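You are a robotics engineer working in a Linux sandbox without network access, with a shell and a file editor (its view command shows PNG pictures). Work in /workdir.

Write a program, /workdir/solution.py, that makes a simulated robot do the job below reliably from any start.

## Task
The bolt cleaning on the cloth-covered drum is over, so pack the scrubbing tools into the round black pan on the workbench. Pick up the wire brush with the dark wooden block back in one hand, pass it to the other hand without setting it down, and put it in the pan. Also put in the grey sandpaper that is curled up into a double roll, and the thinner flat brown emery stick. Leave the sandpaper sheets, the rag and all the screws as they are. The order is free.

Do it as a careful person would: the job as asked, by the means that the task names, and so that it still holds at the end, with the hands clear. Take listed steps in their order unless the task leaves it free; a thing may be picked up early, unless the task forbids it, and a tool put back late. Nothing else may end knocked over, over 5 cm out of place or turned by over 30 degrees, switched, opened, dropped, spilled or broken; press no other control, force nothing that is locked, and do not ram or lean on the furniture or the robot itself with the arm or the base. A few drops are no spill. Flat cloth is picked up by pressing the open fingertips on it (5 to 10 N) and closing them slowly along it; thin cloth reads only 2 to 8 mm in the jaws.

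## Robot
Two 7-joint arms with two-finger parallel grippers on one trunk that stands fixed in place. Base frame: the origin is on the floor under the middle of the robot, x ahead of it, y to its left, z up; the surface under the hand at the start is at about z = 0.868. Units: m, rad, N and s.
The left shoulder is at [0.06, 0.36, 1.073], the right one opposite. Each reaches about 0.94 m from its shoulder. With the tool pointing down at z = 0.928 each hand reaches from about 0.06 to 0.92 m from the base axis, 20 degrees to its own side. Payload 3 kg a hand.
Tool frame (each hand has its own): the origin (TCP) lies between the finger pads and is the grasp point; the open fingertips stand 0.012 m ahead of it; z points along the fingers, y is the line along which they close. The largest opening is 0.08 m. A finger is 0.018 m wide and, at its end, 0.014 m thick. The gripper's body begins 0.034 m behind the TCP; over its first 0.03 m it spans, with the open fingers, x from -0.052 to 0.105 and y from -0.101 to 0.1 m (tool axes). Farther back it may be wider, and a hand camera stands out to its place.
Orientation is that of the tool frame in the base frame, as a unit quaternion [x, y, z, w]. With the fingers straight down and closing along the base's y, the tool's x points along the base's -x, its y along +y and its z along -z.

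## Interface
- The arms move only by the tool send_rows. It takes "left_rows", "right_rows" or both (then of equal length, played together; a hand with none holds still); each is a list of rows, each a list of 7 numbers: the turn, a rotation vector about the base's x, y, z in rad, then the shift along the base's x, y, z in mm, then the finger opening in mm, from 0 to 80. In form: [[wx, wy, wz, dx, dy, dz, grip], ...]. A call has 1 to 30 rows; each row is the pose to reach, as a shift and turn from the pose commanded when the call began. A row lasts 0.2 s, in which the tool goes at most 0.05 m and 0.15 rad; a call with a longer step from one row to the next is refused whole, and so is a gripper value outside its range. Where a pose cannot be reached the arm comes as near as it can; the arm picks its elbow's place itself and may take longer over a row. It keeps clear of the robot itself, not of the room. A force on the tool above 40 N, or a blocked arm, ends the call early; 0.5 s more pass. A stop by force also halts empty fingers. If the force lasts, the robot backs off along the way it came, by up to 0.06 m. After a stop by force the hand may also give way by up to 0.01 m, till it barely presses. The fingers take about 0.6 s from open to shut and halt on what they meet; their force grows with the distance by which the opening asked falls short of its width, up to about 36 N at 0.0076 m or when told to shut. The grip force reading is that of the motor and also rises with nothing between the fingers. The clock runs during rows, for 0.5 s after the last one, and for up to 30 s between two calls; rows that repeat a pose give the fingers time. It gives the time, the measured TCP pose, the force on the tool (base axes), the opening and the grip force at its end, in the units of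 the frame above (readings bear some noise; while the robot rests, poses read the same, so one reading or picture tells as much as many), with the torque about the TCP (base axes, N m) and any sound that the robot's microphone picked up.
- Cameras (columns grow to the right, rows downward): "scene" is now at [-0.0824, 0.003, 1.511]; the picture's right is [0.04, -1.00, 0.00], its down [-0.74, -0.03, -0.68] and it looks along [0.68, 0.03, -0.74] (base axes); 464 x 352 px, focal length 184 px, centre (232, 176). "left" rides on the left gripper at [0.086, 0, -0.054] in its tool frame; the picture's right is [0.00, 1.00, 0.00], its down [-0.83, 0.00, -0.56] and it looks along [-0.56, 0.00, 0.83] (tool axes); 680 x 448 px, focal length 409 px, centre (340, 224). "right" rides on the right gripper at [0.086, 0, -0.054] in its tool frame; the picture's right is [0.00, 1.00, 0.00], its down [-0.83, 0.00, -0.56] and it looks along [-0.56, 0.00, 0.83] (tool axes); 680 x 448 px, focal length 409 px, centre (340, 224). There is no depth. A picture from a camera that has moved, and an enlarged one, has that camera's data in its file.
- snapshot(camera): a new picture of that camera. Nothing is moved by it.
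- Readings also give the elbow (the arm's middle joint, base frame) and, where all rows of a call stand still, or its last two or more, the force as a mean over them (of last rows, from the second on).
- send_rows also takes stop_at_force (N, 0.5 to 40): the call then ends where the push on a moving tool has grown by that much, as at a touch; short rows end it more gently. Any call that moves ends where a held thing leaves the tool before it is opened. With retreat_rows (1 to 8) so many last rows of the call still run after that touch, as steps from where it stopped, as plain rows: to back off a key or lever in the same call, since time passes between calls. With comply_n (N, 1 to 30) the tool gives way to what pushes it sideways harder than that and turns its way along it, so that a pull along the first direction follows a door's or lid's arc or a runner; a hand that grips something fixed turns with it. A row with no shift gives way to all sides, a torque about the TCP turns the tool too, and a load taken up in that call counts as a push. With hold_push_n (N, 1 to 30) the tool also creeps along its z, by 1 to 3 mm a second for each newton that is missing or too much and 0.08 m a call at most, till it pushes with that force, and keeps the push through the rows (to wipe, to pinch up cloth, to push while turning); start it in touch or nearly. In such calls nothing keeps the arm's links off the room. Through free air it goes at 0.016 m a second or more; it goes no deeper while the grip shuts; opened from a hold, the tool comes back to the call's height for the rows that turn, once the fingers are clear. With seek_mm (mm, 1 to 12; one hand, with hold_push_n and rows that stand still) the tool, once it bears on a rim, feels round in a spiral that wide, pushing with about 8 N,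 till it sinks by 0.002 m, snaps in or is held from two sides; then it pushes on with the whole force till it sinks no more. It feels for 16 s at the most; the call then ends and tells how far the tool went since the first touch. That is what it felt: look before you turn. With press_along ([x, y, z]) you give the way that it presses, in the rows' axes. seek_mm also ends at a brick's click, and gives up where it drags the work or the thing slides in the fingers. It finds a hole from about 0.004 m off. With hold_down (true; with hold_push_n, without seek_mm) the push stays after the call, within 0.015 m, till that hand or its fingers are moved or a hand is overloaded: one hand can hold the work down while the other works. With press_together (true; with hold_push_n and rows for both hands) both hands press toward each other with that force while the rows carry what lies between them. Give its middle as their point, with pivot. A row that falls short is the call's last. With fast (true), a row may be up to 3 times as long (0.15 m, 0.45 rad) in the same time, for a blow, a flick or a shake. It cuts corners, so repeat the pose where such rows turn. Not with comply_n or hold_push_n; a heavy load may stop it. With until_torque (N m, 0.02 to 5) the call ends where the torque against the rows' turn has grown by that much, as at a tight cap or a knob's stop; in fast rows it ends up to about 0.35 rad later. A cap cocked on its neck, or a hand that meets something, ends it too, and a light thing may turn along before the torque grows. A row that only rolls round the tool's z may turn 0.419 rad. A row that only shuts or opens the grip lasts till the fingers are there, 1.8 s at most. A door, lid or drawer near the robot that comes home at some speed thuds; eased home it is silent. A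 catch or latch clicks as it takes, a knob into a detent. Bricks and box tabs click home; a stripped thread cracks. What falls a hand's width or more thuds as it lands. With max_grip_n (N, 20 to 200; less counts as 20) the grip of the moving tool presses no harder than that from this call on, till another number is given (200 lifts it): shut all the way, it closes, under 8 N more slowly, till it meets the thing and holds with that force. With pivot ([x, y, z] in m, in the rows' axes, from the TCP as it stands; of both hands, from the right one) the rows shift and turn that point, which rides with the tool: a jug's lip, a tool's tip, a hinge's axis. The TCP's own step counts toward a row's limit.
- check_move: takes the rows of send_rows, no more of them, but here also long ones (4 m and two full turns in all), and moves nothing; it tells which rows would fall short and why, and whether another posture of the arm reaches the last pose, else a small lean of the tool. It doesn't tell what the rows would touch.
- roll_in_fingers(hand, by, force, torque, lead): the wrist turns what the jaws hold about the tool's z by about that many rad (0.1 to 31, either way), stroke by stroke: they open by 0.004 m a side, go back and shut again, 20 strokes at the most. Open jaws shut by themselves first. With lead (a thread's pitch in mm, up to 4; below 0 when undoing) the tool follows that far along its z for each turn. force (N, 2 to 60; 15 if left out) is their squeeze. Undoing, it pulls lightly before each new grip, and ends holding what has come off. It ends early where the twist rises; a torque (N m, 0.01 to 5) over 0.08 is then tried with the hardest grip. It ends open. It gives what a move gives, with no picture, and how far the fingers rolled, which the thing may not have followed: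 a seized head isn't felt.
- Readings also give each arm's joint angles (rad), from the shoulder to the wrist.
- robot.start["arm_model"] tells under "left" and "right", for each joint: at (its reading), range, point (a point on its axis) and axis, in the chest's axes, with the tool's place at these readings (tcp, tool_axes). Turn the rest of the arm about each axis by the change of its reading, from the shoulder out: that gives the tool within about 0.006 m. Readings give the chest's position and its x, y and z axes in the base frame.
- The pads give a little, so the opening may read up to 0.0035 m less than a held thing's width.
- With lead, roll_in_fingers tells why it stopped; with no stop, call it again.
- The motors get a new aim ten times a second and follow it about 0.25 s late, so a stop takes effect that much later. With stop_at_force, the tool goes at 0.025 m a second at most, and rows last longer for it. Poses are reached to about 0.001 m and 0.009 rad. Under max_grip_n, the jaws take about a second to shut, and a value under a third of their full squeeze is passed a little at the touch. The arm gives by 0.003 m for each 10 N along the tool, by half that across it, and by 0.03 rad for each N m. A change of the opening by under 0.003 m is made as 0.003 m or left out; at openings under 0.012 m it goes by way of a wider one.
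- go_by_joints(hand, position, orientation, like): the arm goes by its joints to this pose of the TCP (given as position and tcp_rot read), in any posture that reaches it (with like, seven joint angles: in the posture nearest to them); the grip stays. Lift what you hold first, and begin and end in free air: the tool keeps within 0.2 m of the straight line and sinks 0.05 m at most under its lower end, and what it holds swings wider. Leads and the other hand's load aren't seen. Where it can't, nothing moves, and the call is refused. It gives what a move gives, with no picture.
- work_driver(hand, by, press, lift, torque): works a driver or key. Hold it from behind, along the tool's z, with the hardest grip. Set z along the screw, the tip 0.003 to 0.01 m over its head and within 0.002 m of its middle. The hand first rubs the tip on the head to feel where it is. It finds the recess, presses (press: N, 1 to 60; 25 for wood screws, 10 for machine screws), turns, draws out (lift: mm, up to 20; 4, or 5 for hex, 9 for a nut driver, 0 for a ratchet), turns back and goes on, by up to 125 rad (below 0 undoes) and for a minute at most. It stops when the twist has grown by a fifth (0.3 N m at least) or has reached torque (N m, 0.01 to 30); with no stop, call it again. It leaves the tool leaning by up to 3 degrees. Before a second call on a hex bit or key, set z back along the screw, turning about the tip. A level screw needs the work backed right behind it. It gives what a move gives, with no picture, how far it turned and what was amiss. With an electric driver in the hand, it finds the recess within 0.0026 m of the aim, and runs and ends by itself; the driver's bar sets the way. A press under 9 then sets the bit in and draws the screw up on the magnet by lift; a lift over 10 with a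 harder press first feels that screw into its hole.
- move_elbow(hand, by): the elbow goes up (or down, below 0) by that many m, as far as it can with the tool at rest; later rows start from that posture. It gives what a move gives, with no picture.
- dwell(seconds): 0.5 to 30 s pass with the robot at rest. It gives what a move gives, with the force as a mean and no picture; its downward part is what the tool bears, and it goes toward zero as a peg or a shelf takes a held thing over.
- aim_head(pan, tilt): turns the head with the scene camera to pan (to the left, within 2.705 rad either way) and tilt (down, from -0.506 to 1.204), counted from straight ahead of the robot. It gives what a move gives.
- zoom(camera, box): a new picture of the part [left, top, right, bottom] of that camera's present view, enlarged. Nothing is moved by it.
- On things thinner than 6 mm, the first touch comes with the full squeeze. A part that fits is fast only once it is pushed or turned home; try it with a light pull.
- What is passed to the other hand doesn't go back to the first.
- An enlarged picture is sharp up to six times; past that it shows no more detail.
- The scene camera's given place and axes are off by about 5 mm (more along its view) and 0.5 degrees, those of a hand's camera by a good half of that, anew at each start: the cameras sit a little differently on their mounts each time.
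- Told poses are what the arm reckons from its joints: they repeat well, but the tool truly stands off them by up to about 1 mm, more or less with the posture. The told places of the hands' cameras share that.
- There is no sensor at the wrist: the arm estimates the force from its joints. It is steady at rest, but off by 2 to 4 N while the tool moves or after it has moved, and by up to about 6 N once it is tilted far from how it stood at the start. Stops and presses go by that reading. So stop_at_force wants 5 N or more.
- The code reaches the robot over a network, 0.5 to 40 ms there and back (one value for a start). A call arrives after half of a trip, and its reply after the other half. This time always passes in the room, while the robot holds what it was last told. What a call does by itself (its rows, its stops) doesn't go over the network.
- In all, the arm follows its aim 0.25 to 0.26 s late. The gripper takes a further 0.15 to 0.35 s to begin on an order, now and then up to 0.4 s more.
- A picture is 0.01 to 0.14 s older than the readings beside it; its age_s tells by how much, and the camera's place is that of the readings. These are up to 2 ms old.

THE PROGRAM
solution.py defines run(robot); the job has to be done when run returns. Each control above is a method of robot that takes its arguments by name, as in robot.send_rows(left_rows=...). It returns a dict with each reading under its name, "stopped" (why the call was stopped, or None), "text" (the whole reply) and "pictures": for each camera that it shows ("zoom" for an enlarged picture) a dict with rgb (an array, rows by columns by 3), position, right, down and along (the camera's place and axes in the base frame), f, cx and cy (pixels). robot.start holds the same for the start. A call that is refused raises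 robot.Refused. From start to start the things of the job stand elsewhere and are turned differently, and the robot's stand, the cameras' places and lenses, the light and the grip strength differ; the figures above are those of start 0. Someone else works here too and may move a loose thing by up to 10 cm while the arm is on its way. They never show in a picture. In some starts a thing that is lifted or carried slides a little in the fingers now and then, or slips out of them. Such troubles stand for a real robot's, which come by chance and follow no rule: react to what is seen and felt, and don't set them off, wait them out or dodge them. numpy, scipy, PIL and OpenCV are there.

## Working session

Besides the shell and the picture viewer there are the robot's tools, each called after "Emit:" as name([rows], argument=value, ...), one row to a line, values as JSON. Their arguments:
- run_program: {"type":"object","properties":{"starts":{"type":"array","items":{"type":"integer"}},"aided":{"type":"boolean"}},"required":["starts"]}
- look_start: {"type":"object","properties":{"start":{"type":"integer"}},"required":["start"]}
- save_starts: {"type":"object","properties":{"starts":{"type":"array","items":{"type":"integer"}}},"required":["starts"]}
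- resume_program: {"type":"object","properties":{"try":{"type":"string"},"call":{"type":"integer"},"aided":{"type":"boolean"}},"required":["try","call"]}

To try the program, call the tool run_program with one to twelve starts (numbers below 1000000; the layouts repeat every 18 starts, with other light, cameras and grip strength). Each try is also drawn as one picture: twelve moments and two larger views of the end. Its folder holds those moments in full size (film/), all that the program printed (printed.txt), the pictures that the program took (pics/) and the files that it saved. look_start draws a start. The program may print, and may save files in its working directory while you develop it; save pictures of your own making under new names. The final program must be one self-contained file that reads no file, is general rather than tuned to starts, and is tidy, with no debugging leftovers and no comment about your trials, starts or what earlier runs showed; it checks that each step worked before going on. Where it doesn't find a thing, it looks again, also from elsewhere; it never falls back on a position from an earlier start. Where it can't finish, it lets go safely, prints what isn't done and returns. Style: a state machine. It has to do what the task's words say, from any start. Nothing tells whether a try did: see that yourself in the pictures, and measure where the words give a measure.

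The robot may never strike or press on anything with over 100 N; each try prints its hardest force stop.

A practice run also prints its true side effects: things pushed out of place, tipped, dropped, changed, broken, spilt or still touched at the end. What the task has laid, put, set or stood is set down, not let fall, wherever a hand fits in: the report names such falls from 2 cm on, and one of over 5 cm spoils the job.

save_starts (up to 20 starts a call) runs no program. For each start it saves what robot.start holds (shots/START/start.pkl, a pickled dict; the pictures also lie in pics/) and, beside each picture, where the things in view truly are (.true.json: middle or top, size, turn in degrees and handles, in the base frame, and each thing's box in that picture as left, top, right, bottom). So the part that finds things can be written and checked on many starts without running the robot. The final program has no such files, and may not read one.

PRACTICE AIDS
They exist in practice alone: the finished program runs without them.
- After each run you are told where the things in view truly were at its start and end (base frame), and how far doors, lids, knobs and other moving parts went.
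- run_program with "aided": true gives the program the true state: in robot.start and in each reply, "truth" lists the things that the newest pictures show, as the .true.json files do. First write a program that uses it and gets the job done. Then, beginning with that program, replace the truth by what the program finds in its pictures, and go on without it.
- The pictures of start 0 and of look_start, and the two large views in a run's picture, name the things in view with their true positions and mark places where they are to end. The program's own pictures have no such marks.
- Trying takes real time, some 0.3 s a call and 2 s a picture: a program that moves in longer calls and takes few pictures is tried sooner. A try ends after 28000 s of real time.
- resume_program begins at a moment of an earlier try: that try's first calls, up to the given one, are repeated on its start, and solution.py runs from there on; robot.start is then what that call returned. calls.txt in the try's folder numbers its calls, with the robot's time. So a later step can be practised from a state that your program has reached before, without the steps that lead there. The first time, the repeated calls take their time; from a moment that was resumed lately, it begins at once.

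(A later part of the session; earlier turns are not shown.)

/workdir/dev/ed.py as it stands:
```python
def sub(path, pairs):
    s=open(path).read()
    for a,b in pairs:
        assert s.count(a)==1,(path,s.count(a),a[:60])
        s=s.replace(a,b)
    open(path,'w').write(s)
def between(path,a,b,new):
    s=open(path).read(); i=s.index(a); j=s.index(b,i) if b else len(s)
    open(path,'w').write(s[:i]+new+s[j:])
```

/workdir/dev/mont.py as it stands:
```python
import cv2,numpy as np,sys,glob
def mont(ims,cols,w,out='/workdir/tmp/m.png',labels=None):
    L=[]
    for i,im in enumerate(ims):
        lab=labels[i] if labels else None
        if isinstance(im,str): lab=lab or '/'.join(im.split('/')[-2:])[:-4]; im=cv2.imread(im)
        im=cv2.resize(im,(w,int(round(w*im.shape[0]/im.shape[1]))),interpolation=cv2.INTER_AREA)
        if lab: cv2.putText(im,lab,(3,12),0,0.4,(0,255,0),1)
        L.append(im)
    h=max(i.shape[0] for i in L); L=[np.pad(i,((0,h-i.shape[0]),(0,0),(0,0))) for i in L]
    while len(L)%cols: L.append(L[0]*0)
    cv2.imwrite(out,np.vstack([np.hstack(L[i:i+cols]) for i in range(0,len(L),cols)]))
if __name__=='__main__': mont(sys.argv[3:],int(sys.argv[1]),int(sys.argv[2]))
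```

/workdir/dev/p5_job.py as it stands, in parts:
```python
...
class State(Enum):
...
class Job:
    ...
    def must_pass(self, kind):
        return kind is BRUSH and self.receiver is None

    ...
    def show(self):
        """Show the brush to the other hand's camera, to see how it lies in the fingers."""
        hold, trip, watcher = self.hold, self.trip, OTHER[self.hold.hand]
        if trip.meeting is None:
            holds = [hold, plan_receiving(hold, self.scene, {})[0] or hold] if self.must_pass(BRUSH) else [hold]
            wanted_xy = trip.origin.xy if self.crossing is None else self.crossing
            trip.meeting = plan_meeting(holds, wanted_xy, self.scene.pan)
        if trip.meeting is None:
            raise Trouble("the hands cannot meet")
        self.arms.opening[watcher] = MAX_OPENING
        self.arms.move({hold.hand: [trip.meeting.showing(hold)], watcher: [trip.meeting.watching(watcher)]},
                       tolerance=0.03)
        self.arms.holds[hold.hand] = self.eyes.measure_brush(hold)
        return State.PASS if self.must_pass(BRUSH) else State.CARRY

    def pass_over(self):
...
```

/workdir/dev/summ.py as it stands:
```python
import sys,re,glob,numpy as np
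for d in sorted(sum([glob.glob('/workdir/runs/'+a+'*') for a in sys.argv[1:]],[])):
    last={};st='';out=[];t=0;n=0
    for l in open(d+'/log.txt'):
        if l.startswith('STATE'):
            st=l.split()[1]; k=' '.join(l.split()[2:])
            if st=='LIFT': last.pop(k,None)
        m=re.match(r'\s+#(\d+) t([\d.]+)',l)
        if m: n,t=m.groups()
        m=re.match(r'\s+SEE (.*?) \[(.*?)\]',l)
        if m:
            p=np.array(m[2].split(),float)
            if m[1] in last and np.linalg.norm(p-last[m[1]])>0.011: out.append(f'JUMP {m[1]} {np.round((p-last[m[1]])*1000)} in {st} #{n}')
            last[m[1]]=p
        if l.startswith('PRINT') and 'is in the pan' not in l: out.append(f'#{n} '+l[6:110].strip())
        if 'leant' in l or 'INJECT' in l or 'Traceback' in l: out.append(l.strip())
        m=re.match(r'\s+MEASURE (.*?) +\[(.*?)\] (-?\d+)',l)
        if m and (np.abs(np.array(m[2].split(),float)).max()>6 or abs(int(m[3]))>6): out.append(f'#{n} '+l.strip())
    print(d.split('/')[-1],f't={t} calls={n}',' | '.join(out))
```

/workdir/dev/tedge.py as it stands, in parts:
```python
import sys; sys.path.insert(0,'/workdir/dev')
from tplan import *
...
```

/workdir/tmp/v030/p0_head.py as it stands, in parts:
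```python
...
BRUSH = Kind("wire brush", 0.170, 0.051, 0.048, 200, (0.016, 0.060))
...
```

Emit:
run_program(starts=[385,387,388,391,393,397], aided=true)

```text
start 385: the program ran to its end; ended at 307 s after 169 calls; force stops 0; side effects: none; picture: runs/035_start385/film.png
truly, at the start (base frame, m): wire brush middle [0.699, -0.117, 0.893], turned 2.0 degrees; black drain pan middle [0.781, 0.191, 0.901], turned -166.0 degrees; curled sandpaper roll middle [0.54, -0.026, 0.877], turned -162.0 degrees; rolled emery stick middle [0.689, -0.006, 0.874], turned 175.0 degrees; square screw tub middle [0.577, -0.348, 0.898], turned 91.0 degrees; grey polishing rag middle [0.583, -0.166, 0.881], its own corners [[0.595, -0.225, 0.871], [0.64, -0.151, 0.875], [0.535, -0.145, 0.873], [0.551, -0.203, 0.878]], 99% lying open; worn grey sandpaper middle [0.634, -0.22, 0.869], its own corners [[0.707, -0.226, 0.869], [0.685, -0.163, 0.869], [0.569, -0.218, 0.869], [0.577, -0.272, 0.869]], 100% lying open; printed cover cloth middle [0.537, -0.196, 0.87], its own corners [[0.752, -0.414, 0.868], [0.775, -0.01, 0.869], [0.305, 0.0, 0.825], [0.335, -0.421, 0.834]], 95% lying open; long bolt middle [0.676, -0.343, 0.874], turned 22.0 degrees; orange fine sandpaper middle [0.524, -0.179, 0.872], its own corners [[0.567, -0.213, 0.869], [0.557, -0.129, 0.869], [0.494, -0.128, 0.888], [0.515, -0.261, 0.872]], 100% lying open; grey sandpaper strip middle [0.719, -0.295, 0.869], its own corners [[0.779, -0.301, 0.874], [0.757, -0.253, 0.869], [0.659, -0.291, 0.869], [0.681, -0.334, 0.869]], 100% lying open; cast alloy bracket middle [0.582, -0.122, 0.878], turned 144.0 degrees; flange bolt middle [0.542, -0.117, 0.874], turned 161.0 degrees; tan sandpaper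 strip middle [0.729, -0.318, 0.869], its own corners [[0.767, -0.319, 0.872], [0.762, -0.289, 0.869], [0.687, -0.317, 0.869], [0.698, -0.348, 0.869]], 100% lying open; yellow paper scrap middle [0.587, -0.09, 0.869], its own corners [[0.591, -0.105, 0.869], [0.603, -0.091, 0.869], [0.581, -0.076, 0.869], [0.573, -0.088, 0.869]], 100% lying open; long bolt middle [0.415, -0.288, 0.876], turned 104.0 degrees
truly, at the end (base frame, m): wire brush middle [0.781, 0.201, 0.901], turned 5.0 degrees; black drain pan middle [0.782, 0.191, 0.901], turned -166.0 degrees; curled sandpaper roll middle [0.776, 0.145, 0.88], turned 175.0 degrees; rolled emery stick middle [0.789, 0.249, 0.877], turned 176.0 degrees; polish tin lid middle [0.7, 0.565, 0.889], turned 86.0 degrees; grease tin lid middle [0.676, 0.441, 0.889], turned 86.0 degrees; polish tin middle [0.7, 0.565, 0.878], turned 86.0 degrees; long bolt middle [0.676, -0.343, 0.874], turned 22.0 degrees; square screw tub middle [0.577, -0.348, 0.898], turned 91.0 degrees; grease tin middle [0.676, 0.441, 0.878], turned 86.0 degrees; tan sandpaper strip middle [0.729, -0.318, 0.869], its own corners [[0.767, -0.319, 0.872], [0.762, -0.289, 0.869], [0.687, -0.317, 0.869], [0.698, -0.348, 0.869]], 100% lying open; grey sandpaper strip middle [0.719, -0.295, 0.869], its own corners [[0.779, -0.301, 0.873], [0.757, -0.253, 0.869], [0.659, -0.291, 0.869], [0.681, -0.334, 0.869]], 100% lying open; nylon chain guide middle [0.779, 0.422, 0.877], turned 166.0 degrees; steel wash pan middle [0.78, 0.695, 0.898], turned 86.0 degrees; worn grey sandpaper middle [0.634, -0.22, 0.869], its own corners [[0.707, -0.226, 0.869], [0.685, -0.163, 0.869], [0.569, -0.218, 0.869], [0.577, -0.272, 0.869]], 100% lying open; alloy brake lever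 middle [0.894, 0.508, 0.874], turned 94.0 degrees
approach: the emery stick is not where it was seen
approach: the sandpaper roll is not where it was seen
approach: the wire brush is not where it was seen
The emery stick is in the pan.
The sandpaper roll is in the pan.
The wire brush is in the pan.

start 387: the program ran to its end; ended at 222 s after 117 calls; force stops 0; side effects: none; picture: runs/035_start387/film.png
truly, at the start (base frame, m): wire brush middle [0.728, -0.251, 0.893], turned 2.0 degrees; black drain pan middle [0.824, 0.03, 0.901], turned 156.0 degrees; curled sandpaper roll middle [0.537, -0.127, 0.877], turned -54.0 degrees; rolled emery stick middle [0.718, -0.14, 0.874], turned 175.0 degrees; grey polishing rag middle [0.612, -0.3, 0.881], its own corners [[0.623, -0.359, 0.871], [0.669, -0.285, 0.875], [0.563, -0.279, 0.873], [0.579, -0.337, 0.878]], 99% lying open; threaded rod middle [0.593, -0.315, 0.871], turned 18.0 degrees; orange fine sandpaper middle [0.552, -0.313, 0.872], its own corners [[0.595, -0.347, 0.869], [0.585, -0.263, 0.869], [0.522, -0.262, 0.888], [0.543, -0.395, 0.872]], 100% lying open; printed cover cloth middle [0.566, -0.33, 0.87], its own corners [[0.78, -0.548, 0.868], [0.804, -0.144, 0.869], [0.333, -0.134, 0.825], [0.363, -0.555, 0.834]], 95% lying open; cast alloy bracket middle [0.61, -0.256, 0.878], turned 144.0 degrees; flange bolt middle [0.57, -0.251, 0.874], turned 161.0 degrees; worn grey sandpaper middle [0.663, -0.354, 0.869], its own corners [[0.735, -0.36, 0.869], [0.714, -0.297, 0.869], [0.597, -0.352, 0.869], [0.606, -0.407, 0.869]], 100% lying open; square screw tub middle [0.605, -0.482, 0.898], turned 91.0 degrees; yellow paper scrap middle [0.615, -0.224, 0.869], its own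 corners [[0.619, -0.239, 0.869], [0.632, -0.225, 0.869], [0.61, -0.21, 0.869], [0.602, -0.222, 0.869]], 100% lying open; long bolt middle [0.704, -0.477, 0.874], turned 22.0 degrees; grease tin lid middle [0.705, 0.307, 0.889], turned 86.0 degrees; grey sandpaper strip middle [0.747, -0.429, 0.869], its own corners [[0.807, -0.435, 0.874], [0.785, -0.387, 0.869], [0.688, -0.425, 0.869], [0.71, -0.468, 0.869]], 100% lying open
truly, at the end (base frame, m): wire brush middle [0.829, 0.036, 0.899], turned -10.0 degrees; black drain pan middle [0.828, 0.029, 0.901], turned 157.0 degrees; curled sandpaper roll middle [0.814, -0.016, 0.881], turned -18.0 degrees; rolled emery stick middle [0.846, 0.075, 0.877], turned 162.0 degrees; polish tin lid middle [0.729, 0.431, 0.889], turned 86.0 degrees; grease tin lid middle [0.705, 0.307, 0.889], turned 86.0 degrees; polish tin middle [0.729, 0.431, 0.878], turned 86.0 degrees; grease tin middle [0.705, 0.307, 0.878], turned 86.0 degrees; worn grey sandpaper middle [0.663, -0.354, 0.869], its own corners [[0.735, -0.36, 0.869], [0.714, -0.297, 0.869], [0.597, -0.352, 0.869], [0.606, -0.407, 0.869]], 100% lying open; grey polishing rag middle [0.612, -0.3, 0.881], its own corners [[0.623, -0.359, 0.871], [0.669, -0.285, 0.873], [0.563, -0.279, 0.873], [0.579, -0.337, 0.878]], 100% lying open; square screw tub middle [0.605, -0.482, 0.898], turned 91.0 degrees; long bolt middle [0.704, -0.477, 0.874], turned 22.0 degrees; grey sandpaper strip middle [0.747, -0.429, 0.869], its own corners [[0.807, -0.435, 0.874], [0.785, -0.387, 0.869], [0.688, -0.425, 0.869], [0.71, -0.468, 0.869]], 100% lying open; tan sandpaper strip middle [0.757, -0.453, 0.869], its own corners [[0.795, -0.453, 0.872], [0.791, -0.423, 0.869], [0.716, -0.451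, 0.869], [0.726, -0.482, 0.869]], 100% lying open; printed cover cloth middle [0.566, -0.33, 0.87], its own corners [[0.78, -0.548, 0.868], [0.805, -0.143, 0.869], [0.333, -0.134, 0.826], [0.363, -0.555, 0.834]], 95% lying open; cast alloy bracket middle [0.61, -0.256, 0.878], turned 144.0 degrees
approach: the sandpaper roll is not where it was seen
approach: the wire brush is not where it was seen
The emery stick is in the pan.
The sandpaper roll is in the pan.
The wire brush is in the pan.

start 388: the program ran to its end; ended at 212 s after 122 calls; force stops 0; side effects: none; picture: runs/035_start388/film.png
truly, at the start (base frame, m): wire brush middle [0.695, -0.203, 0.893], turned 5.0 degrees; black drain pan middle [0.711, 0.139, 0.901], turned 10.0 degrees; curled sandpaper roll middle [0.367, -0.224, 0.877], turned 20.0 degrees; rolled emery stick middle [0.679, -0.093, 0.874], turned 178.0 degrees; square screw tub middle [0.585, -0.441, 0.898], turned 94.0 degrees; grey polishing rag middle [0.582, -0.259, 0.881], its own corners [[0.596, -0.317, 0.871], [0.638, -0.241, 0.875], [0.532, -0.241, 0.873], [0.551, -0.297, 0.878]], 99% lying open; grease tin lid middle [0.641, 0.353, 0.889], turned 89.0 degrees; threaded rod middle [0.564, -0.274, 0.871], turned 21.0 degrees; worn grey sandpaper middle [0.636, -0.31, 0.869], its own corners [[0.708, -0.312, 0.869], [0.683, -0.25, 0.869], [0.57, -0.311, 0.869], [0.581, -0.365, 0.869]], 100% lying open; printed cover cloth middle [0.537, -0.292, 0.87], its own corners [[0.764, -0.496, 0.868], [0.764, -0.092, 0.869], [0.294, -0.108, 0.826], [0.348, -0.527, 0.834]], 95% lying open; orange fine sandpaper middle [0.523, -0.275, 0.872], its own corners [[0.567, -0.306, 0.869], [0.553, -0.223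, 0.869], [0.49, -0.225, 0.888], [0.518, -0.357, 0.872]], 100% lying open; grease tin middle [0.641, 0.353, 0.878], turned 89.0 degrees; cast alloy bracket middle [0.578, -0.215, 0.878], turned 147.0 degrees; long bolt middle [0.684, -0.43, 0.874], turned 25.0 degrees; flange bolt middle [0.537, -0.212, 0.874], turned 165.0 degrees; nylon chain guide middle [0.744, 0.34, 0.877], turned 169.0 degrees
truly, at the end (base frame, m): wire brush middle [0.714, 0.153, 0.899], turned -19.0 degrees; black drain pan middle [0.71, 0.141, 0.901], turned 10.0 degrees; curled sandpaper roll middle [0.727, 0.185, 0.881], turned -21.0 degrees; rolled emery stick middle [0.694, 0.094, 0.877], turned 161.0 degrees; polish tin lid middle [0.658, 0.478, 0.889], turned 89.0 degrees; polish tin middle [0.658, 0.478, 0.878], turned 89.0 degrees; long bolt middle [0.684, -0.43, 0.874], turned 25.0 degrees; square screw tub middle [0.585, -0.441, 0.898], turned 94.0 degrees; grease tin lid middle [0.641, 0.353, 0.889], turned 89.0 degrees; grey sandpaper strip middle [0.724, -0.38, 0.869], its own corners [[0.784, -0.383, 0.874], [0.76, -0.336, 0.869], [0.664, -0.379, 0.869], [0.689, -0.421, 0.869]], 100% lying open; tan sandpaper strip middle [0.735, -0.403, 0.869], its own corners [[0.773, -0.401, 0.872], [0.767, -0.372, 0.869], [0.694, -0.404, 0.869], [0.706, -0.434, 0.869]], 100% lying open; worn grey sandpaper middle [0.636, -0.31, 0.869], its own corners [[0.708, -0.312, 0.869], [0.683, -0.25, 0.869], [0.57, -0.311, 0.869], [0.581, -0.365, 0.869]], 100% lying open; grease tin middle [0.641, 0.353, 0.878], turned 89.0 degrees; steel wash pan middle [0.73, 0.612, 0.898], turned 89.0 degrees; nylon chain guide middle [0.744, 0.34, 0.877], turned 169.0 degrees; grey polishing rag middle [0.582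, -0.259, 0.881], its own corners [[0.596, -0.317, 0.871], [0.638, -0.241, 0.874], [0.532, -0.241, 0.873], [0.551, -0.297, 0.878]], 100% lying open
approach: the emery stick is not where it was seen
approach: the wire brush is not where it was seen
The emery stick is in the pan.
The sandpaper roll is in the pan.
The wire brush is in the pan.

start 391: the program ran to its end; ended at 273 s after 172 calls; force stops 0; side effects: none; picture: runs/035_start391/film.png
truly, at the start (base frame, m): wire brush middle [0.667, -0.212, 0.893], turned 4.0 degrees; black drain pan middle [0.749, 0.121, 0.901], turned 107.0 degrees; curled sandpaper roll middle [0.525, -0.112, 0.877], turned -34.0 degrees; rolled emery stick middle [0.653, -0.101, 0.874], turned 177.0 degrees; grey polishing rag middle [0.553, -0.265, 0.881], its own corners [[0.566, -0.323, 0.871], [0.609, -0.248, 0.875], [0.503, -0.246, 0.873], [0.522, -0.303, 0.878]], 99% lying open; cast alloy bracket middle [0.55, -0.221, 0.878], turned 146.0 degrees; worn grey sandpaper middle [0.606, -0.317, 0.869], its own corners [[0.678, -0.32, 0.869], [0.654, -0.258, 0.869], [0.54, -0.317, 0.869], [0.55, -0.371, 0.869]], 100% lying open; printed cover cloth middle [0.508, -0.297, 0.87], its own corners [[0.73, -0.506, 0.868], [0.739, -0.102, 0.869], [0.268, -0.108, 0.825], [0.313, -0.528, 0.834]], 95% lying open; orange fine sandpaper middle [0.493, -0.28, 0.872], its own corners [[0.537, -0.312, 0.869], [0.525, -0.228, 0.869], [0.462, -0.229, 0.888], [0.487, -0.362, 0.872]], 100% lying open; yellow paper scrap middle [0.554, -0.188, 0.869], its own corners [[0.558, -0.203, 0.869], [0.57, -0.189, 0.869], [0.547, -0.175, 0.869], [0.54, -0.187, 0.869]], 100% lying open; square screw tub middle [0.552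, -0.447, 0.898], turned 93.0 degrees; grey sandpaper strip middle [0.693, -0.389, 0.869], its own corners [[0.753, -0.393, 0.874], [0.729, -0.346, 0.869], [0.633, -0.387, 0.869], [0.656, -0.429, 0.869]], 100% lying open; long bolt middle [0.651, -0.438, 0.874], turned 24.0 degrees; tan sandpaper strip middle [0.703, -0.412, 0.869], its own corners [[0.741, -0.411, 0.872], [0.736, -0.381, 0.869], [0.662, -0.412, 0.869], [0.674, -0.443, 0.869]], 100% lying open; grease tin lid middle [0.624, 0.346, 0.889], turned 88.0 degrees; long bolt middle [0.389, -0.393, 0.876], turned 106.0 degrees
truly, at the end (base frame, m): wire brush middle [0.75, 0.131, 0.9], turned -17.0 degrees; black drain pan middle [0.746, 0.12, 0.901], turned 106.0 degrees; curled sandpaper roll middle [0.764, 0.165, 0.883], turned -19.0 degrees; rolled emery stick middle [0.729, 0.074, 0.877], turned 161.0 degrees; polish tin lid middle [0.644, 0.47, 0.889], turned 88.0 degrees; polish tin middle [0.644, 0.47, 0.878], turned 88.0 degrees; grey sandpaper strip middle [0.693, -0.389, 0.869], its own corners [[0.753, -0.393, 0.874], [0.729, -0.346, 0.869], [0.633, -0.387, 0.869], [0.656, -0.429, 0.869]], 100% lying open; grease tin lid middle [0.624, 0.346, 0.889], turned 88.0 degrees; long bolt middle [0.651, -0.438, 0.874], turned 24.0 degrees; tan sandpaper strip middle [0.703, -0.412, 0.869], its own corners [[0.741, -0.411, 0.872], [0.736, -0.381, 0.869], [0.662, -0.412, 0.869], [0.674, -0.443, 0.869]], 100% lying open; grease tin middle [0.624, 0.346, 0.878], turned 88.0 degrees; worn grey sandpaper middle [0.606, -0.317, 0.869], its own corners [[0.678, -0.32, 0.869], [0.654, -0.259, 0.869], [0.54, -0.317, 0.869], [0.55, -0.371, 0.869]], 100% lying open; square screw tub middle [0.552, -0.447,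 0.898], turned 93.0 degrees; nylon chain guide middle [0.728, 0.33, 0.877], turned 168.0 degrees; steel wash pan middle [0.719, 0.602, 0.898], turned 88.0 degrees; grey polishing rag middle [0.553, -0.265, 0.881], its own corners [[0.566, -0.323, 0.871], [0.609, -0.248, 0.873], [0.503, -0.246, 0.873], [0.522, -0.303, 0.878]], 100% lying open
carry: the emery stick left the left hand
grasp: the fingers missed the emery stick
approach: there is no room to grasp the emery stick
lift: the emery stick left the left hand
approach: the sandpaper roll is not where it was seen
approach: the wire brush is not where it was seen
The emery stick is in the pan.
The sandpaper roll is in the pan.
The wire brush is in the pan.

start 393: the program ran to its end; ended at 273 s after 151 calls; force stops 0; side effects: none; picture: runs/035_start393/film.png
truly, at the start (base frame, m): wire brush middle [0.738, -0.085, 0.893], turned 10.0 degrees; black drain pan middle [0.807, 0.217, 0.901], turned 109.0 degrees; curled sandpaper roll middle [0.513, -0.061, 0.877], turned 150.0 degrees; rolled emery stick middle [0.712, 0.023, 0.874], turned -176.0 degrees; hex bolt middle [0.53, -0.251, 0.873], turned -170.0 degrees; pan head screw middle [0.543, -0.271, 0.875], turned 103.0 degrees; flange bolt middle [0.522, -0.299, 0.877], turned 41.0 degrees; long bolt middle [0.543, -0.243, 0.872], turned -145.0 degrees; hex bolt middle [0.552, -0.236, 0.872], turned 43.0 degrees; flange bolt middle [0.512, -0.269, 0.873], turned -90.0 degrees; pan head screw middle [0.532, -0.29, 0.875], turned -168.0 degrees; pan head screw middle [0.563, -0.257, 0.872], turned 49.0 degrees; long bolt middle [0.521, -0.278, 0.872], turned -95.0 degrees; pan head screw middle [0.547, -0.278, 0.872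], turned 161.0 degrees; pan head screw middle [0.497, -0.311, 0.88], turned 92.0 degrees; flange bolt middle [0.506, -0.293, 0.873], turned -92.0 degrees
truly, at the end (base frame, m): wire brush middle [0.808, 0.224, 0.901], turned -1.0 degrees; black drain pan middle [0.808, 0.214, 0.901], turned 109.0 degrees; curled sandpaper roll middle [0.803, 0.169, 0.88], turned 174.0 degrees; rolled emery stick middle [0.818, 0.263, 0.877], turned -11.0 degrees; polish tin lid middle [0.64, 0.59, 0.889], turned 94.0 degrees; square screw tub middle [0.65, -0.331, 0.898], turned 99.0 degrees; grease tin lid middle [0.634, 0.464, 0.889], turned 94.0 degrees; grease tin middle [0.634, 0.464, 0.878], turned 94.0 degrees; nylon chain guide middle [0.738, 0.46, 0.877], turned 174.0 degrees; long bolt middle [0.748, -0.312, 0.874], turned 30.0 degrees; alloy brake lever middle [0.84, 0.562, 0.874], turned 102.0 degrees; steel wash pan middle [0.699, 0.73, 0.898], turned 94.0 degrees; tan sandpaper strip middle [0.796, -0.28, 0.869], its own corners [[0.834, -0.275, 0.872], [0.825, -0.246, 0.869], [0.755, -0.285, 0.869], [0.77, -0.314, 0.869]], 100% lying open; grey sandpaper strip middle [0.783, -0.258, 0.869], its own corners [[0.843, -0.256, 0.874], [0.815, -0.211, 0.869], [0.724, -0.263, 0.869], [0.752, -0.302, 0.869]], 100% lying open; worn grey sandpaper middle [0.689, -0.196, 0.869], its own corners [[0.761, -0.192, 0.869], [0.731, -0.133, 0.869], [0.624, -0.204, 0.869], [0.64, -0.256, 0.869]], 100% lying open; printed cover cloth middle [0.589, -0.187, 0.87], its own corners [[0.833, -0.371, 0.868], [0.798, 0.033, 0.869], [0.331, -0.026, 0.825], [0.422, -0.438, 0.834]], 95% lying open
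approach: the emery stick is not where it was seen
approach: the sandpaper roll is not where it was seen
carry: there is no place in reach for the wire brush
carry: there is no place in reach for the wire brush
carry: there is no place in reach for the wire brush
The emery stick is in the pan.
The sandpaper roll is in the pan.
The wire brush is in the pan.

start 397: the program ran to its end; ended at 225 s after 129 calls; force stops 0; side effects: none; picture: runs/035_start397/film.png
truly, at the start (base frame, m): wire brush middle [0.731, -0.246, 0.893], turned 6.0 degrees; black drain pan middle [0.84, 0.109, 0.901], turned 85.0 degrees; curled sandpaper roll middle [0.511, -0.16, 0.878], turned -56.0 degrees; rolled emery stick middle [0.713, -0.137, 0.874], turned 180.0 degrees; pan head screw middle [0.523, -0.419, 0.875], turned 99.0 degrees; flange bolt middle [0.501, -0.445, 0.877], turned 37.0 degrees; hex bolt middle [0.512, -0.397, 0.873], turned -174.0 degrees; long bolt middle [0.526, -0.39, 0.872], turned -149.0 degrees; hex bolt middle [0.535, -0.384, 0.872], turned 39.0 degrees; pan head screw middle [0.545, -0.406, 0.872], turned 45.0 degrees; pan head screw middle [0.511, -0.437, 0.875], turned -172.0 degrees; pan head screw middle [0.527, -0.426, 0.872], turned 157.0 degrees; flange bolt middle [0.493, -0.415, 0.873], turned -94.0 degrees; long bolt middle [0.501, -0.424, 0.872], turned -99.0 degrees; clip nut middle [0.543, -0.425, 0.871], turned 138.0 degrees; pan head screw middle [0.53, -0.444, 0.872], turned 131.0 degrees
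truly, at the end (base frame, m): wire brush middle [0.838, 0.119, 0.898], turned -8.0 degrees; black drain pan middle [0.837, 0.108, 0.901], turned 85.0 degrees; curled sandpaper roll middle [0.847, 0.155, 0.882], turned -9.0 degrees; rolled emery stick middle [0.828, 0.053, 0.877], turned 167.0 degrees; polish tin lid middle [0.68, 0.434, 0.889], turned 90.0 degrees; polish tin middle [0.68, 0.434, 0.878], turned 90.0 degrees; worn grey sandpaper middle [0.674, -0.354, 0.869], its own corners [[0.747, -0.355, 0.869], [0.721, -0.294, 0.869], [0.609, -0.357, 0.869], [0.621, -0.411, 0.869]], 100% lying open; grey polishing rag middle [0.619, -0.304, 0.881], its own corners [[0.635, -0.362, 0.871], [0.675, -0.285, 0.873], [0.569, -0.287, 0.873], [0.59, -0.344, 0.878]], 100% lying open; square screw tub middle [0.626, -0.486, 0.898], turned 95.0 degrees; grease tin lid middle [0.665, 0.309, 0.889], turned 90.0 degrees; long bolt middle [0.725, -0.474, 0.874], turned 26.0 degrees; grey sandpaper strip middle [0.764, -0.422, 0.869], its own corners [[0.824, -0.424, 0.874], [0.799, -0.378, 0.869], [0.704, -0.423, 0.869], [0.73, -0.464, 0.869]], 100% lying open; grease tin middle [0.665, 0.309, 0.878], turned 90.0 degrees; steel wash pan middle [0.749, 0.569, 0.898], turned 90.0 degrees; printed cover cloth middle [0.576, -0.338, 0.87], its own corners [[0.806, -0.538, 0.868], [0.799, -0.134, 0.868], [0.329, -0.159, 0.825], [0.391, -0.577, 0.834]], 95% lying open; tan sandpaper strip middle [0.776, -0.445, 0.869], its own corners [[0.814, -0.443, 0.872], [0.807, -0.413, 0.869], [0.734, -0.447, 0.869], [0.747, -0.477, 0.869]], 100% lying open
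approach: the emery stick is not where it was seen
approach: the sandpaper roll is not where it was seen
approach: the wire brush is not where it was seen
The emery stick is in the pan.
The sandpaper roll is in the pan.
The wire brush is in the pan.
```

```bash
cd /workdir && python dev/summ.py 035 | cut -c1-100; f=runs/035_start391/log.txt; n=$(grep -n 'STATE GRASP' $f | head -1 | cut -d: -f1); sed -n "$n,$((n+125))p" $f | grep -v -e match -e PIC -e 'SEE black' -e 'SEE wire' -e 'SEE sand' | sed 's/ q \[[^]]*\]//' | cut -c1-170
```

```text
035_start385 t=307.0 calls=169 INJECT belief emery stick [-0.044 -0.035] | #7 approach: the emery st
035_start387 t=222.0 calls=117 INJECT belief emery stick [-0.032 -0.064] | INJECT belief black pan [
035_start388 t=211.7 calls=122 INJECT belief emery stick [0.069 0.034] | #12 approach: the emery sti
035_start391 t=272.7 calls=172 INJECT belief emery stick [-0.018  0.094] | INJECT belief black pan [
035_start393 t=272.5 calls=151 INJECT belief emery stick [-0.02  -0.078] | #10 approach: the emery s
035_start397 t=225.1 calls=129 INJECT belief emery stick [ 0.038 -0.065] | #7 approach: the emery st
STATE GRASP emery stick
   grasp left [ 0.6528 -0.1019  0.8848] along 0 pitch -0 sign 1 open 33 cost 4.2 lean -4 head 0.0
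  #11 t23.2 l n12 [0.653, -0.1025, 0.8899] F [-0.5, -0.3, 1.7] gap 0.0329 0.1 
  #12 t24.3 l n3 [0.6529, -0.1024, 0.8847] F [-1.8, -1.0, 2.6] gap 0.0329 0.0 
   CLOTH top 0.889
  #13 t25.6 l n1 [0.6529, -0.1023, 0.8847] F [-2.8, -0.2, 2.3] gap 0.0159 18.5 
   CLOTH top 0.885
  #14 t26.5 l n2 [0.6529, -0.1023, 0.8847] F [-2.9, -0.1, 2.4] gap 0.0159 17.7 
STATE LIFT emery stick
    ONCLOTH True
  #15 t28.4 l n7 [0.6276, -0.101, 0.8972] F [-1.1, 0.0, 2.2] gap 0.0159 17.6 
      inhand left [ 1. -0. -0.] tilt 0 dyaw -1 tall 10
  #16 t29.8 l n4 [0.6272, -0.1011, 0.9319] F [-1.1, -0.1, 2.7] gap 0.0159 17.8 
      inhand left [ 0. -0. -0.] tilt 0 dyaw -1 tall 9
    GROUND 0.06
  #18 t30.9 l n3 [0.628, -0.101, 0.982] F [-1.1, 0.2, 0.8] gap 0.0159 17.8 
      inhand left [-0. -0. -0.] tilt 0 dyaw -1 tall 10
STATE CARRY emery stick
INJECT belief black pan [0.046 0.077]
  #19 t34.8 l n16 [0.7945, 0.2293, 0.9833] F [-1.2, -0.8, 2.5] gap 0.0 17.7 STOP stopped in row 16 (left hand): the held thing left the tool; the commanded pose is now th
      inhand left [  4. -80.  82.] tilt 0 dyaw -12 tall 9
PRINT carry: the emery stick left the left hand
STATE RECOVER emery stick
  #20 t35.9 l n1 [0.7945, 0.2292, 0.9831] F [-1.1, -0.8, 2.2] gap 0.0309 0.1 
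STATE CHOOSE emery stick
  #21 t37.2 l n4 [0.728, 0.2434, 1.1353] F [-0.2, -0.8, 0.5] gap 0.08 0.0 
    SEE emery stick [0.7752 0.1676] yaw 156 b 0 err [-2. -2.]
STATE APPROACH emery stick
  #23 t42.5 l n15 [0.7715, 0.1415, 1.0443] F [-1.8, -0.8, 2.3] gap 0.08 0.2 
    SEE emery stick [0.775  0.1701] yaw 156 b 0 err [-2.  0.]
  #25 t46.2 l n9 [0.7605, 0.1748, 0.9492] F [-2.0, -0.7, 1.6] gap 0.0461 0.0 
    SEE emery stick [0.7784 0.1673] yaw 156 b 0 err [ 1. -3.]
STATE GRASP emery stick
   grasp left [0.764  0.1717 0.889 ] along 15 pitch 4 sign 1 open 46 cost 32.8 lean 9 head 2.6
  #27 t49.2 l n11 [0.7639, 0.1713, 0.8966] F [-2.5, -1.3, 0.7] gap 0.0461 0.0 
  #28 t50.4 l n3 [0.7638, 0.1712, 0.892] F [-2.7, -1.9, 1.4] gap 0.0461 0.1 
  #29 t51.7 l n1 [0.7638, 0.1713, 0.892] F [-2.5, -1.9, 0.9] gap 0.0244 0.1 
  #30 t52.8 l n3 [0.7642, 0.1717, 0.8915] F [-2.8, -0.8, 5.8] gap 0.0244 0.1 
  #31 t54.3 l n1 [0.7645, 0.1709, 0.8929] F [-2.1, -0.8, 7.6] gap 0.0 13.7 
  #32 t55.2 l n2 [0.7646, 0.171, 0.8929] F [-4.7, -0.5, 12.6] gap 0.0 14.0 
PRINT grasp: the fingers missed the emery stick
STATE RECOVER emery stick
  #33 t56.8 l n1 [0.7644, 0.1711, 0.8929] F [-1.7, 0.3, 2.2] gap 0.0309 0.1 
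  #34 t58.1 l n4 [0.7639, 0.1714, 0.9799] F [-0.5, -1.3, 1.8] gap 0.0309 0.2 
STATE CHOOSE emery stick
STATE APPROACH emery stick
  #35 t63.4 l n20 [0.7282, 0.1622, 1.0367] F [-1.9, -2.8, 1.3] gap 0.08 0.1 
    SEE emery stick [0.7809 0.1712] yaw 154 b 0 err [ 1. -2.]
PRINT approach: there is no room to grasp the emery stick
STATE RECOVER emery stick
STATE CHOOSE emery stick
  #37 t68.5 go_by_joints left [0.68 0.45 1.16] [-0.09, 0.33, 0.42, 1.91, -0.66, 0.53, -2.26] -> [-0.18, 0.21, 0.04, 1.58, -0.01, 1.36, -0.14] None []
    NUDGE [ 5. 56.] ('left', array([-19., -38.]), np.float64(0.08), array([ 0.16,  0.32, -0.93]))
STATE NUDGE emery stick
  #38 t71.6 l n7 [0.7465, 0.1713, 1.0631] F [-0.8, 0.3, -0.4] gap 0.08 0.1 
    SEE emery stick [0.781  0.1735] yaw 154 b 0 err [1. 0.]
    NUDGE [ 6. 58.] ('left', array([-21., -43.]), np.float64(0.08), array([ 0.19,  0.4 , -0.9 ]))
  #40 t73.2 l n1 [0.7465, 0.1713, 1.063] F [-1.0, -0.6, 0.0] gap 0.08 0.1 
  #41 t75.5 l n9 [0.8057, 0.2241, 0.9686] F [-0.3, -0.3, 2.1] gap 0.08 0.1 
  #42 t78.4 l n12 [0.8055, 0.2237, 0.9093] F [-0.5, -0.7, 2.2] gap 0.08 0.0 
  #43 t80.9 l n10 [0.7843, 0.18, 0.9091] F [-1.8, -3.3, 3.1] gap 0.08 0.0 
   MOVED black drain pan [0.75, 0.123, 0.901] 107.0 -> [0.748, 0.12, 0.901] 107.0 tilt 0
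   MOVED rolled emery stick [0.78, 0.173, 0.877] 154.0 -> [0.76, 0.132, 0.877] 154.0 tilt 0
  #44 t81.6 l n1 [0.7862, 0.184, 0.909] F [-0.1, -1.0, 3.0] gap 0.08 0.0 
  #45 t83.3 l n6 [0.7289, 0.1446, 1.0619] F [-2.2, -1.4, 0.7] gap 0.08 0.1 
    SEE emery stick [0.7605 0.1311] yaw 154 b 0 err [ 1. -1.]
STATE CHOOSE emery stick
STATE APPROACH emery stick
  #47 t85.5 l n1 [0.7369, 0.1427, 1.0443] F [-0.4, -2.1, 2.5] gap 0.08 0.1 
    SEE emery stick [0.7613 0.1307] yaw 154 b 0 err [ 1. -1.]
  #49 t87.8 l n3 [0.7474, 0.1348, 0.9502] F [-1.4, 0.2, 3.2] gap 0.052 0.1 
    SEE emery stick [0.7622 0.1292] yaw 155 b 0 err [ 2. -3.]
STATE GRASP emery stick
   grasp left [0.7478 0.1339 0.889 ] along 15 pitch 4 sign 1 open 33 cost 22.8 lean 9 head 1.6
  #51 t90.8 l n11 [0.748, 0.1336, 0.8959] F [-0.7, -1.2, 2.2] gap 0.033 0.0 
  #52 t91.9 l n3 [0.7476, 0.1338, 0.8901] F [-0.4, -1.1, 2.2] gap 0.033 0.1 
  #53 t93.8 l n1 [0.7477, 0.1338, 0.8901] F [-0.2, -1.1, 2.2] gap 0.023 0.0 
  #54 t94.8 l n2 [0.7477, 0.1339, 0.889] F [-1.1, -1.6, 1.6] gap 0.023 0.1 
  #55 t96.8 l n1 [0.7491, 0.1332, 0.8947] F [-1.1, -0.5, 9.2] gap 0.0082 16.4 
  #56 t97.7 l n2 [0.749, 0.1332, 0.8947] F [-1.3, -0.5, 9.4] gap 0.0082 16.4 
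STATE LIFT emery stick
    ONCLOTH False
  #57 t98.8 l n4 [0.7473, 0.1345, 0.9093] F [-0.6, -2.3, 0.8] gap 0.0 22.3 STOP stopped in row 3 (left hand): the held thing left the tool; the commanded pose is now the 
```

```bash
cd /workdir && f=runs/035_start393/log.txt; n=$(grep -n 'no place' $f | head -1 | cut -d: -f1); sed -n "$((n-8)),$((n+62))p" $f | grep -v -e PIC -e inhand | sed 's/ q \[[^]]*\]//' | cut -c1-150
```

```text
STATE SHOW wire brush
  #102 t188.2 l n13 [0.6952, -0.014, 1.0761] F [1.8, 0.9, 0.7] gap 0.0511 19.6 
  #102 t188.2 r n13 [0.6605, -0.2047, 1.0634] F [-2.7, 0.4, 1.9] gap 0.08 0.1 
    MEASURE wire brush  [-2.  0.  4.] 1
STATE CARRY wire brush
INJECT belief black pan [0.094 0.028]
PRINT carry: there is no place in reach for the wire brush
STATE RECOVER wire brush
  #104 t189.5 r n3 [0.6604, -0.2637, 1.0636] F [-2.0, 1.3, 2.0] gap 0.08 0.1 
STATE SHOW wire brush
  #105 t190.6 l n3 [0.6957, -0.0139, 1.0714] F [1.4, -0.9, 0.4] gap 0.0511 19.9 
  #105 t190.6 r n3 [0.6609, -0.2048, 1.0627] F [-0.8, 0.5, 0.5] gap 0.08 0.0 
    MEASURE wire brush  [-0.  0. -0.] -0
STATE CARRY wire brush
PRINT carry: there is no place in reach for the wire brush
STATE RECOVER wire brush
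  #107 t191.8 r n3 [0.6603, -0.2646, 1.063] F [-1.1, 2.0, 1.1] gap 0.08 0.0 
STATE SHOW wire brush
  #108 t193.0 l n3 [0.6958, -0.014, 1.0715] F [0.8, -0.9, 0.4] gap 0.0511 20.3 
  #108 t193.0 r n3 [0.6609, -0.2039, 1.0627] F [-2.0, 0.9, 0.0] gap 0.08 0.1 
    MEASURE wire brush  [-0. -0. -1.] 1
STATE CARRY wire brush
PRINT carry: there is no place in reach for the wire brush
STATE RECOVER wire brush
  #110 t194.2 r n3 [0.6612, -0.2639, 1.0629] F [-2.6, 1.3, 0.6] gap 0.08 0.3 
STATE PUT_BACK wire brush
  #111 t196.6 go_by_joints right [ 0.68 -0.38  1.16] [-0.72, 0.51, 0.61, 1.89, 1.24, 1.5, -0.71] -> [-0.0, 0.19, -0.03, 1.61, 0.0, 1.35, -0.04] None [
  #112 t198.2 l n5 [0.7225, -0.0881, 0.9872] F [5.2, -0.7, -0.4] gap 0.051 19.7 
  #113 t202.1 l n17 [0.7228, -0.0882, 0.9039] F [2.2, -0.4, 3.8] gap 0.051 20.1 
  #114 t203.2 l n1 [0.7226, -0.0881, 0.9023] F [1.3, -0.8, 0.8] gap 0.065 0.0 
  #115 t204.5 l n4 [0.7227, -0.0883, 0.9822] F [2.6, -0.8, 0.9] gap 0.065 0.1 
STATE CHOOSE wire brush
STATE APPROACH wire brush
  #116 t210.9 l n29 [0.6882, -0.0942, 1.0395] F [4.1, 0.9, 0.9] gap 0.08 0.1 
      match wire brush [ 0.741 -0.082] b 1  0.82 1.00 -> True
      match wire brush [ 0.739 -0.083] b 1  0.81 1.00 -> True
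    SEE wire brush [ 0.7411 -0.0824] yaw 10 b 1 err [3. 2.]
  #118 t213.1 l n4 [0.7118, -0.0877, 0.9662] F [1.6, 1.1, 2.0] gap 0.074 0.0 
      match wire brush [ 0.741 -0.081] b 1  0.81 0.91 -> True
      match wire brush [ 0.741 -0.081] b 1  0.80 0.91 -> True
    SEE wire brush [ 0.7411 -0.0813] yaw 11 b 1 err [3. 3.]
STATE GRASP wire brush
   grasp left [ 0.7116 -0.087   0.906 ] along -30 pitch 15 sign 1 open 74 cost 3.0 lean 0 head 0.0
  #120 t216.8 l n12 [0.7114, -0.0873, 0.9112] F [2.2, 0.7, 1.1] gap 0.074 0.1 
  #121 t217.9 l n3 [0.7118, -0.0871, 0.906] F [3.4, -0.1, 2.4] gap 0.074 0.2 
  #122 t219.6 l n1 [0.7118, -0.0872, 0.9061] F [3.6, -0.4, 2.4] gap 0.0521 20.2 
  #123 t220.5 l n2 [0.7118, -0.0872, 0.9061] F [3.4, -0.3, 2.4] gap 0.0521 20.0 
STATE LIFT wire brush
  #124 t221.8 l n4 [0.7122, -0.087, 0.9355] F [4.0, 0.8, -1.4] gap 0.0515 18.3 
  #125 t222.8 l n2 [0.712, -0.0869, 0.9826] F [3.2, 0.6, -0.1] gap 0.0515 18.5 
STATE SHOW wire brush
  #126 t229.4 l n30 [0.6781, -0.0044, 1.0767] F [0.7, 0.9, 0.1] gap 0.0515 18.6 
  #126 t229.4 r n30 [0.6688, -0.2104, 1.0629] F [-2.2, 2.6, 0.5] gap 0.08 0.0 
```

```bash
cd /workdir && python - <<'E'
import sys; sys.path.insert(0,'/workdir/dev')
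from ed import *
sub('dev/p5_job.py',[('''        return State.PASS if self.must_pass(BRUSH) else State.CARRY
''','''        if self.must_pass(BRUSH):
            return State.PASS
        return State.FIND_PAN if trip.troubles else State.CARRY
''')])
E
for s in 385 387 388 391 393 397; do echo $s $(ls runs/035_start$s/v*.png | sed 's/.*v[0-9]*_//; s/_[lr].png//' | uniq -c | awk '{printf "%s%s ",$2,($1>1?"x"$1:"")}'); done; grep -e STATE -e 'match' -e PIC -e PANCHECK runs/035_start385/log.txt | awk '/STATE FIND_PAN/{p=1} /STATE CARRY/{p=0} p' | grep -e STATE -e 'match black' -e PIC | head -60
```

```text
385 SURVEYx3 APPROACHx2 CHOOSE APPROACHx2 LIFT CARRY FIND_PAN CARRY INSPECT APPROACHx2 CHOOSE APPROACHx2 LIFT CARRY FIND_PAN CARRY INSPECT APPROACHx2 CHOOSE APPROACHx2 SHOWx2 CARRY FIND_PANx15 CHOOSE APPROACHx2 SHOW CARRY INSPECT
387 SURVEYx4 APPROACHx3 LIFT CARRY FIND_PAN CARRY INSPECT APPROACHx2 CHOOSE APPROACHx2 LIFT CARRY FIND_PAN CARRY INSPECT APPROACHx2 CHOOSE APPROACHx2 SHOWx2 CARRY FIND_PAN CARRY INSPECT
388 SURVEYx5 APPROACHx2 CHOOSE APPROACHx2 LIFT CARRY FIND_PAN CARRY INSPECT APPROACHx3 LIFT CARRY FIND_PAN CARRY INSPECT APPROACHx2 CHOOSE APPROACHx2 SHOWx2 CARRY FIND_PANx4 CARRY INSPECT
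391 SURVEYx3 APPROACHx3 LIFT CHOOSE APPROACHx3 NUDGEx2 APPROACHx2 CHOOSE APPROACHx2 CARRY INSPECT APPROACHx2 CHOOSE APPROACHx2 LIFT CARRY FIND_PAN CARRY INSPECT APPROACHx2 CHOOSE APPROACHx2 SHOWx2 CARRY FIND_PANx6 CARRY INSPECT
393 SURVEYx4 APPROACHx2 CHOOSE APPROACHx2 LIFT CARRY FIND_PAN CARRY INSPECT APPROACHx2 CHOOSE APPROACHx2 LIFT CARRY FIND_PAN CARRY INSPECT APPROACHx3 SHOWx4 APPROACHx2 SHOW CARRY FIND_PANx5 CARRY INSPECT
397 SURVEYx3 APPROACHx2 CHOOSE APPROACHx2 LIFT CARRY FIND_PAN CARRY INSPECT APPROACHx2 CHOOSE APPROACHx2 LIFT CARRY FIND_PAN CARRY INSPECT APPROACHx2 CHOOSE APPROACHx2 SHOWx2 CARRY FIND_PANx4 CARRY INSPECT
STATE FIND_PAN emery stick
  #30 PIC v11_FIND_PAN_l
      match black pan [0.78  0.191] b 0  0.96 0.74 -> True
STATE FIND_PAN sandpaper roll
  #66 PIC v21_FIND_PAN_l
      match black pan [0.779 0.191] b 0  0.98 0.45 -> True
STATE FIND_PAN wire brush
  #109 PIC v32_FIND_PAN_l
  #111 PIC v33_FIND_PAN_l
  #113 PIC v34_FIND_PAN_l
  #115 PIC v35_FIND_PAN_l
  #117 PIC v36_FIND_PAN_l
      match black pan [0.78  0.189] b 0  0.98 0.22 -> False
      match black pan [0.785 0.178] b 0  0.46 0.23 -> False
  #119 PIC v37_FIND_PAN_l
  #121 PIC v38_FIND_PAN_l
  #123 PIC v39_FIND_PAN_l
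  #125 PIC v40_FIND_PAN_l
  #127 PIC v41_FIND_PAN_l
  #129 PIC v42_FIND_PAN_l
  #131 PIC v43_FIND_PAN_l
      match black pan [ 0.179 -0.018] b 0  0.48 0.22 -> False
  #133 PIC v44_FIND_PAN_l
  #135 PIC v45_FIND_PAN_l
  #137 PIC v46_FIND_PAN_l
STATE PUT_BACK wire brush
STATE CHOOSE wire brush
  #145 PIC v47_CHOOSE_l
      match black pan [0.78  0.191] b 0  0.92 1.00 -> True
STATE APPROACH wire brush
  #147 PIC v48_APPROACH_l
  #149 PIC v49_APPROACH_l
STATE GRASP wire brush
STATE LIFT wire brush
STATE SHOW wire brush
  #157 PIC v50_SHOW_r
```

```bash
cd /workdir && R=runs/035_start385; python dev/mont.py 3 420 $R/v31*.png $R/v32*.png $R/v36*.png $(ls runs/035_start397/v*FIND*.png | tail -4 | sed -n '1p;4p') $(ls runs/035_start387/v*FIND*.png | tail -1); grep -h -B3 -A1 PANCHECK runs/035*/log.txt | grep PANCHECK | tr -s ' ' | tr '\n' ';' | sed 's/PANCHECK//g'
```

```text
  0.00 0.03 [ -4. -19.];  1.00 0.19 [1. 2.];  0.13 0.07 [11. 18.];  0.99 0.20 [ 2. -3.];  0.04 0.24 [-15. -12.];  0.98 0.36 [0. 1.];  0.78 0.04 [-14. -22.];  1.00 0.19 [2. 0.];  0.00 0.00 [-22. -22.];  0.90 0.12 [0. 0.];  0.08 0.33 [ 4. -15.];  0.92 0.40 [-1. 2.];  0.07 0.18 [ -0. -22.];  0.80 0.21 [-4. 1.];  -0.00 0.05 [-19. -22.];  0.97 0.20 [1. 0.];  0.04 0.37 [-22. -12.];  0.83 0.59 [-3. 1.];  0.39 0.19 [-6. 3.];  0.17 0.21 [12. 4.];  0.99 0.22 [ 1. -2.];  0.26 0.33 [14. 9.];  0.94 0.30 [ 1. -3.];  0.23 0.24 [-18. 10.];  0.99 0.20 [-1. 2.];  0.00 0.00 [ 3. 16.];  0.98 0.17 [-1. -3.];  0.06 0.27 [17. -8.];  1.00 0.34 [-1. 1.];  0.25 0.14 [-17. -6.];  0.88 0.19 [-3. -1.];  0.01 0.24 [ 22. -21.];  0.88 0.19 [3. 1.];  0.19 0.38 [ 22. -17.];  0.62 0.56 [-1. 0.];
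```

View /workdir/tmp/m.png

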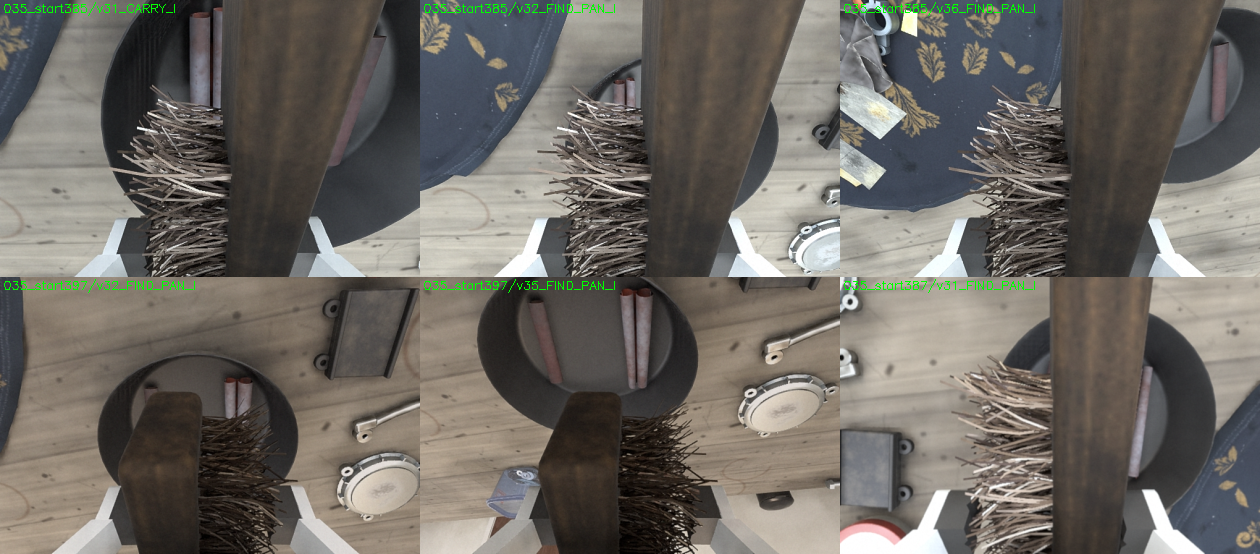

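```bash
cd /workdir && cat dev/tmeas.py | head -30
```

```text
import sys; sys.path.insert(0,'/workdir/dev')
from data import *; from mont import mont
parts('p0_head','p1_geo','p2_vision','p3_plan')
class A: pass
ims=[];labs=[]; rng=np.random.default_rng(0)
for f in sorted(sum([glob.glob(f'/workdir/runs/{a}*/v*SHOW*.pkl') for a in sys.argv[2:]],[])):
    d=load(f); h=OTHER[d['hand']]
    if h not in d['holds']: continue
    _,pose,b=d['holds'][h]; hold=Hold(BRUSH,h,pose,Bristles(b))
    if sys.argv[1]=='flat' and hold.bristles.side: continue
    v=mkview(d); tool=make_pose(d['reading'][h+'_position'],Rotation.from_quat(d['reading'][h+'_tcp_rot']).as_matrix())
    e=Eyes.__new__(Eyes); e.view=lambda hand:v; e.arms=A(); e.arms.pose=lambda hand:tool
    t=d['truth'].get('wire brush'); out=[]; r0=None
    for k in range(4):
        h0=hold if k==0 else replace(hold,pose=slide_in_fingers(r0.pose,*(rng.uniform(-1,1,(3,1))*[[0.025],[0.01],[0.3]]))[0])
        r=e.measure_brush(h0); r0=r0 or r; T=tool@r.pose
        ref=np.array(t['centre']) if t and t['fresh'] else (tool@r0.pose)[:3,3]
        out.append('none' if r is h0 else str(np.round((T[:3,3]-ref)@T[:3,:3]*1000).astype(int)))
    print(d['name'],b,*out)
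    im=d['pic']['rgb'][...,::-1].copy(); ev=np.uint8(200*np.dstack([v.likeness(BRUSH_BROWN),v.likeness(WIRE),v.likeness(DARK_WOOD)]))
    for sol in held_solids(hold):
        for p in v.project(v.outline(transform(tool@r0.pose,sol))[0]):
            for x in(im,ev): cv2.circle(x,tuple(int(round(a)) for a in p),1,(0,255,0),-1)
    ims+=[im,ev]; labs+=[d['name'],'']
mont(ims[:16],4,480,labels=labs[:16])
```

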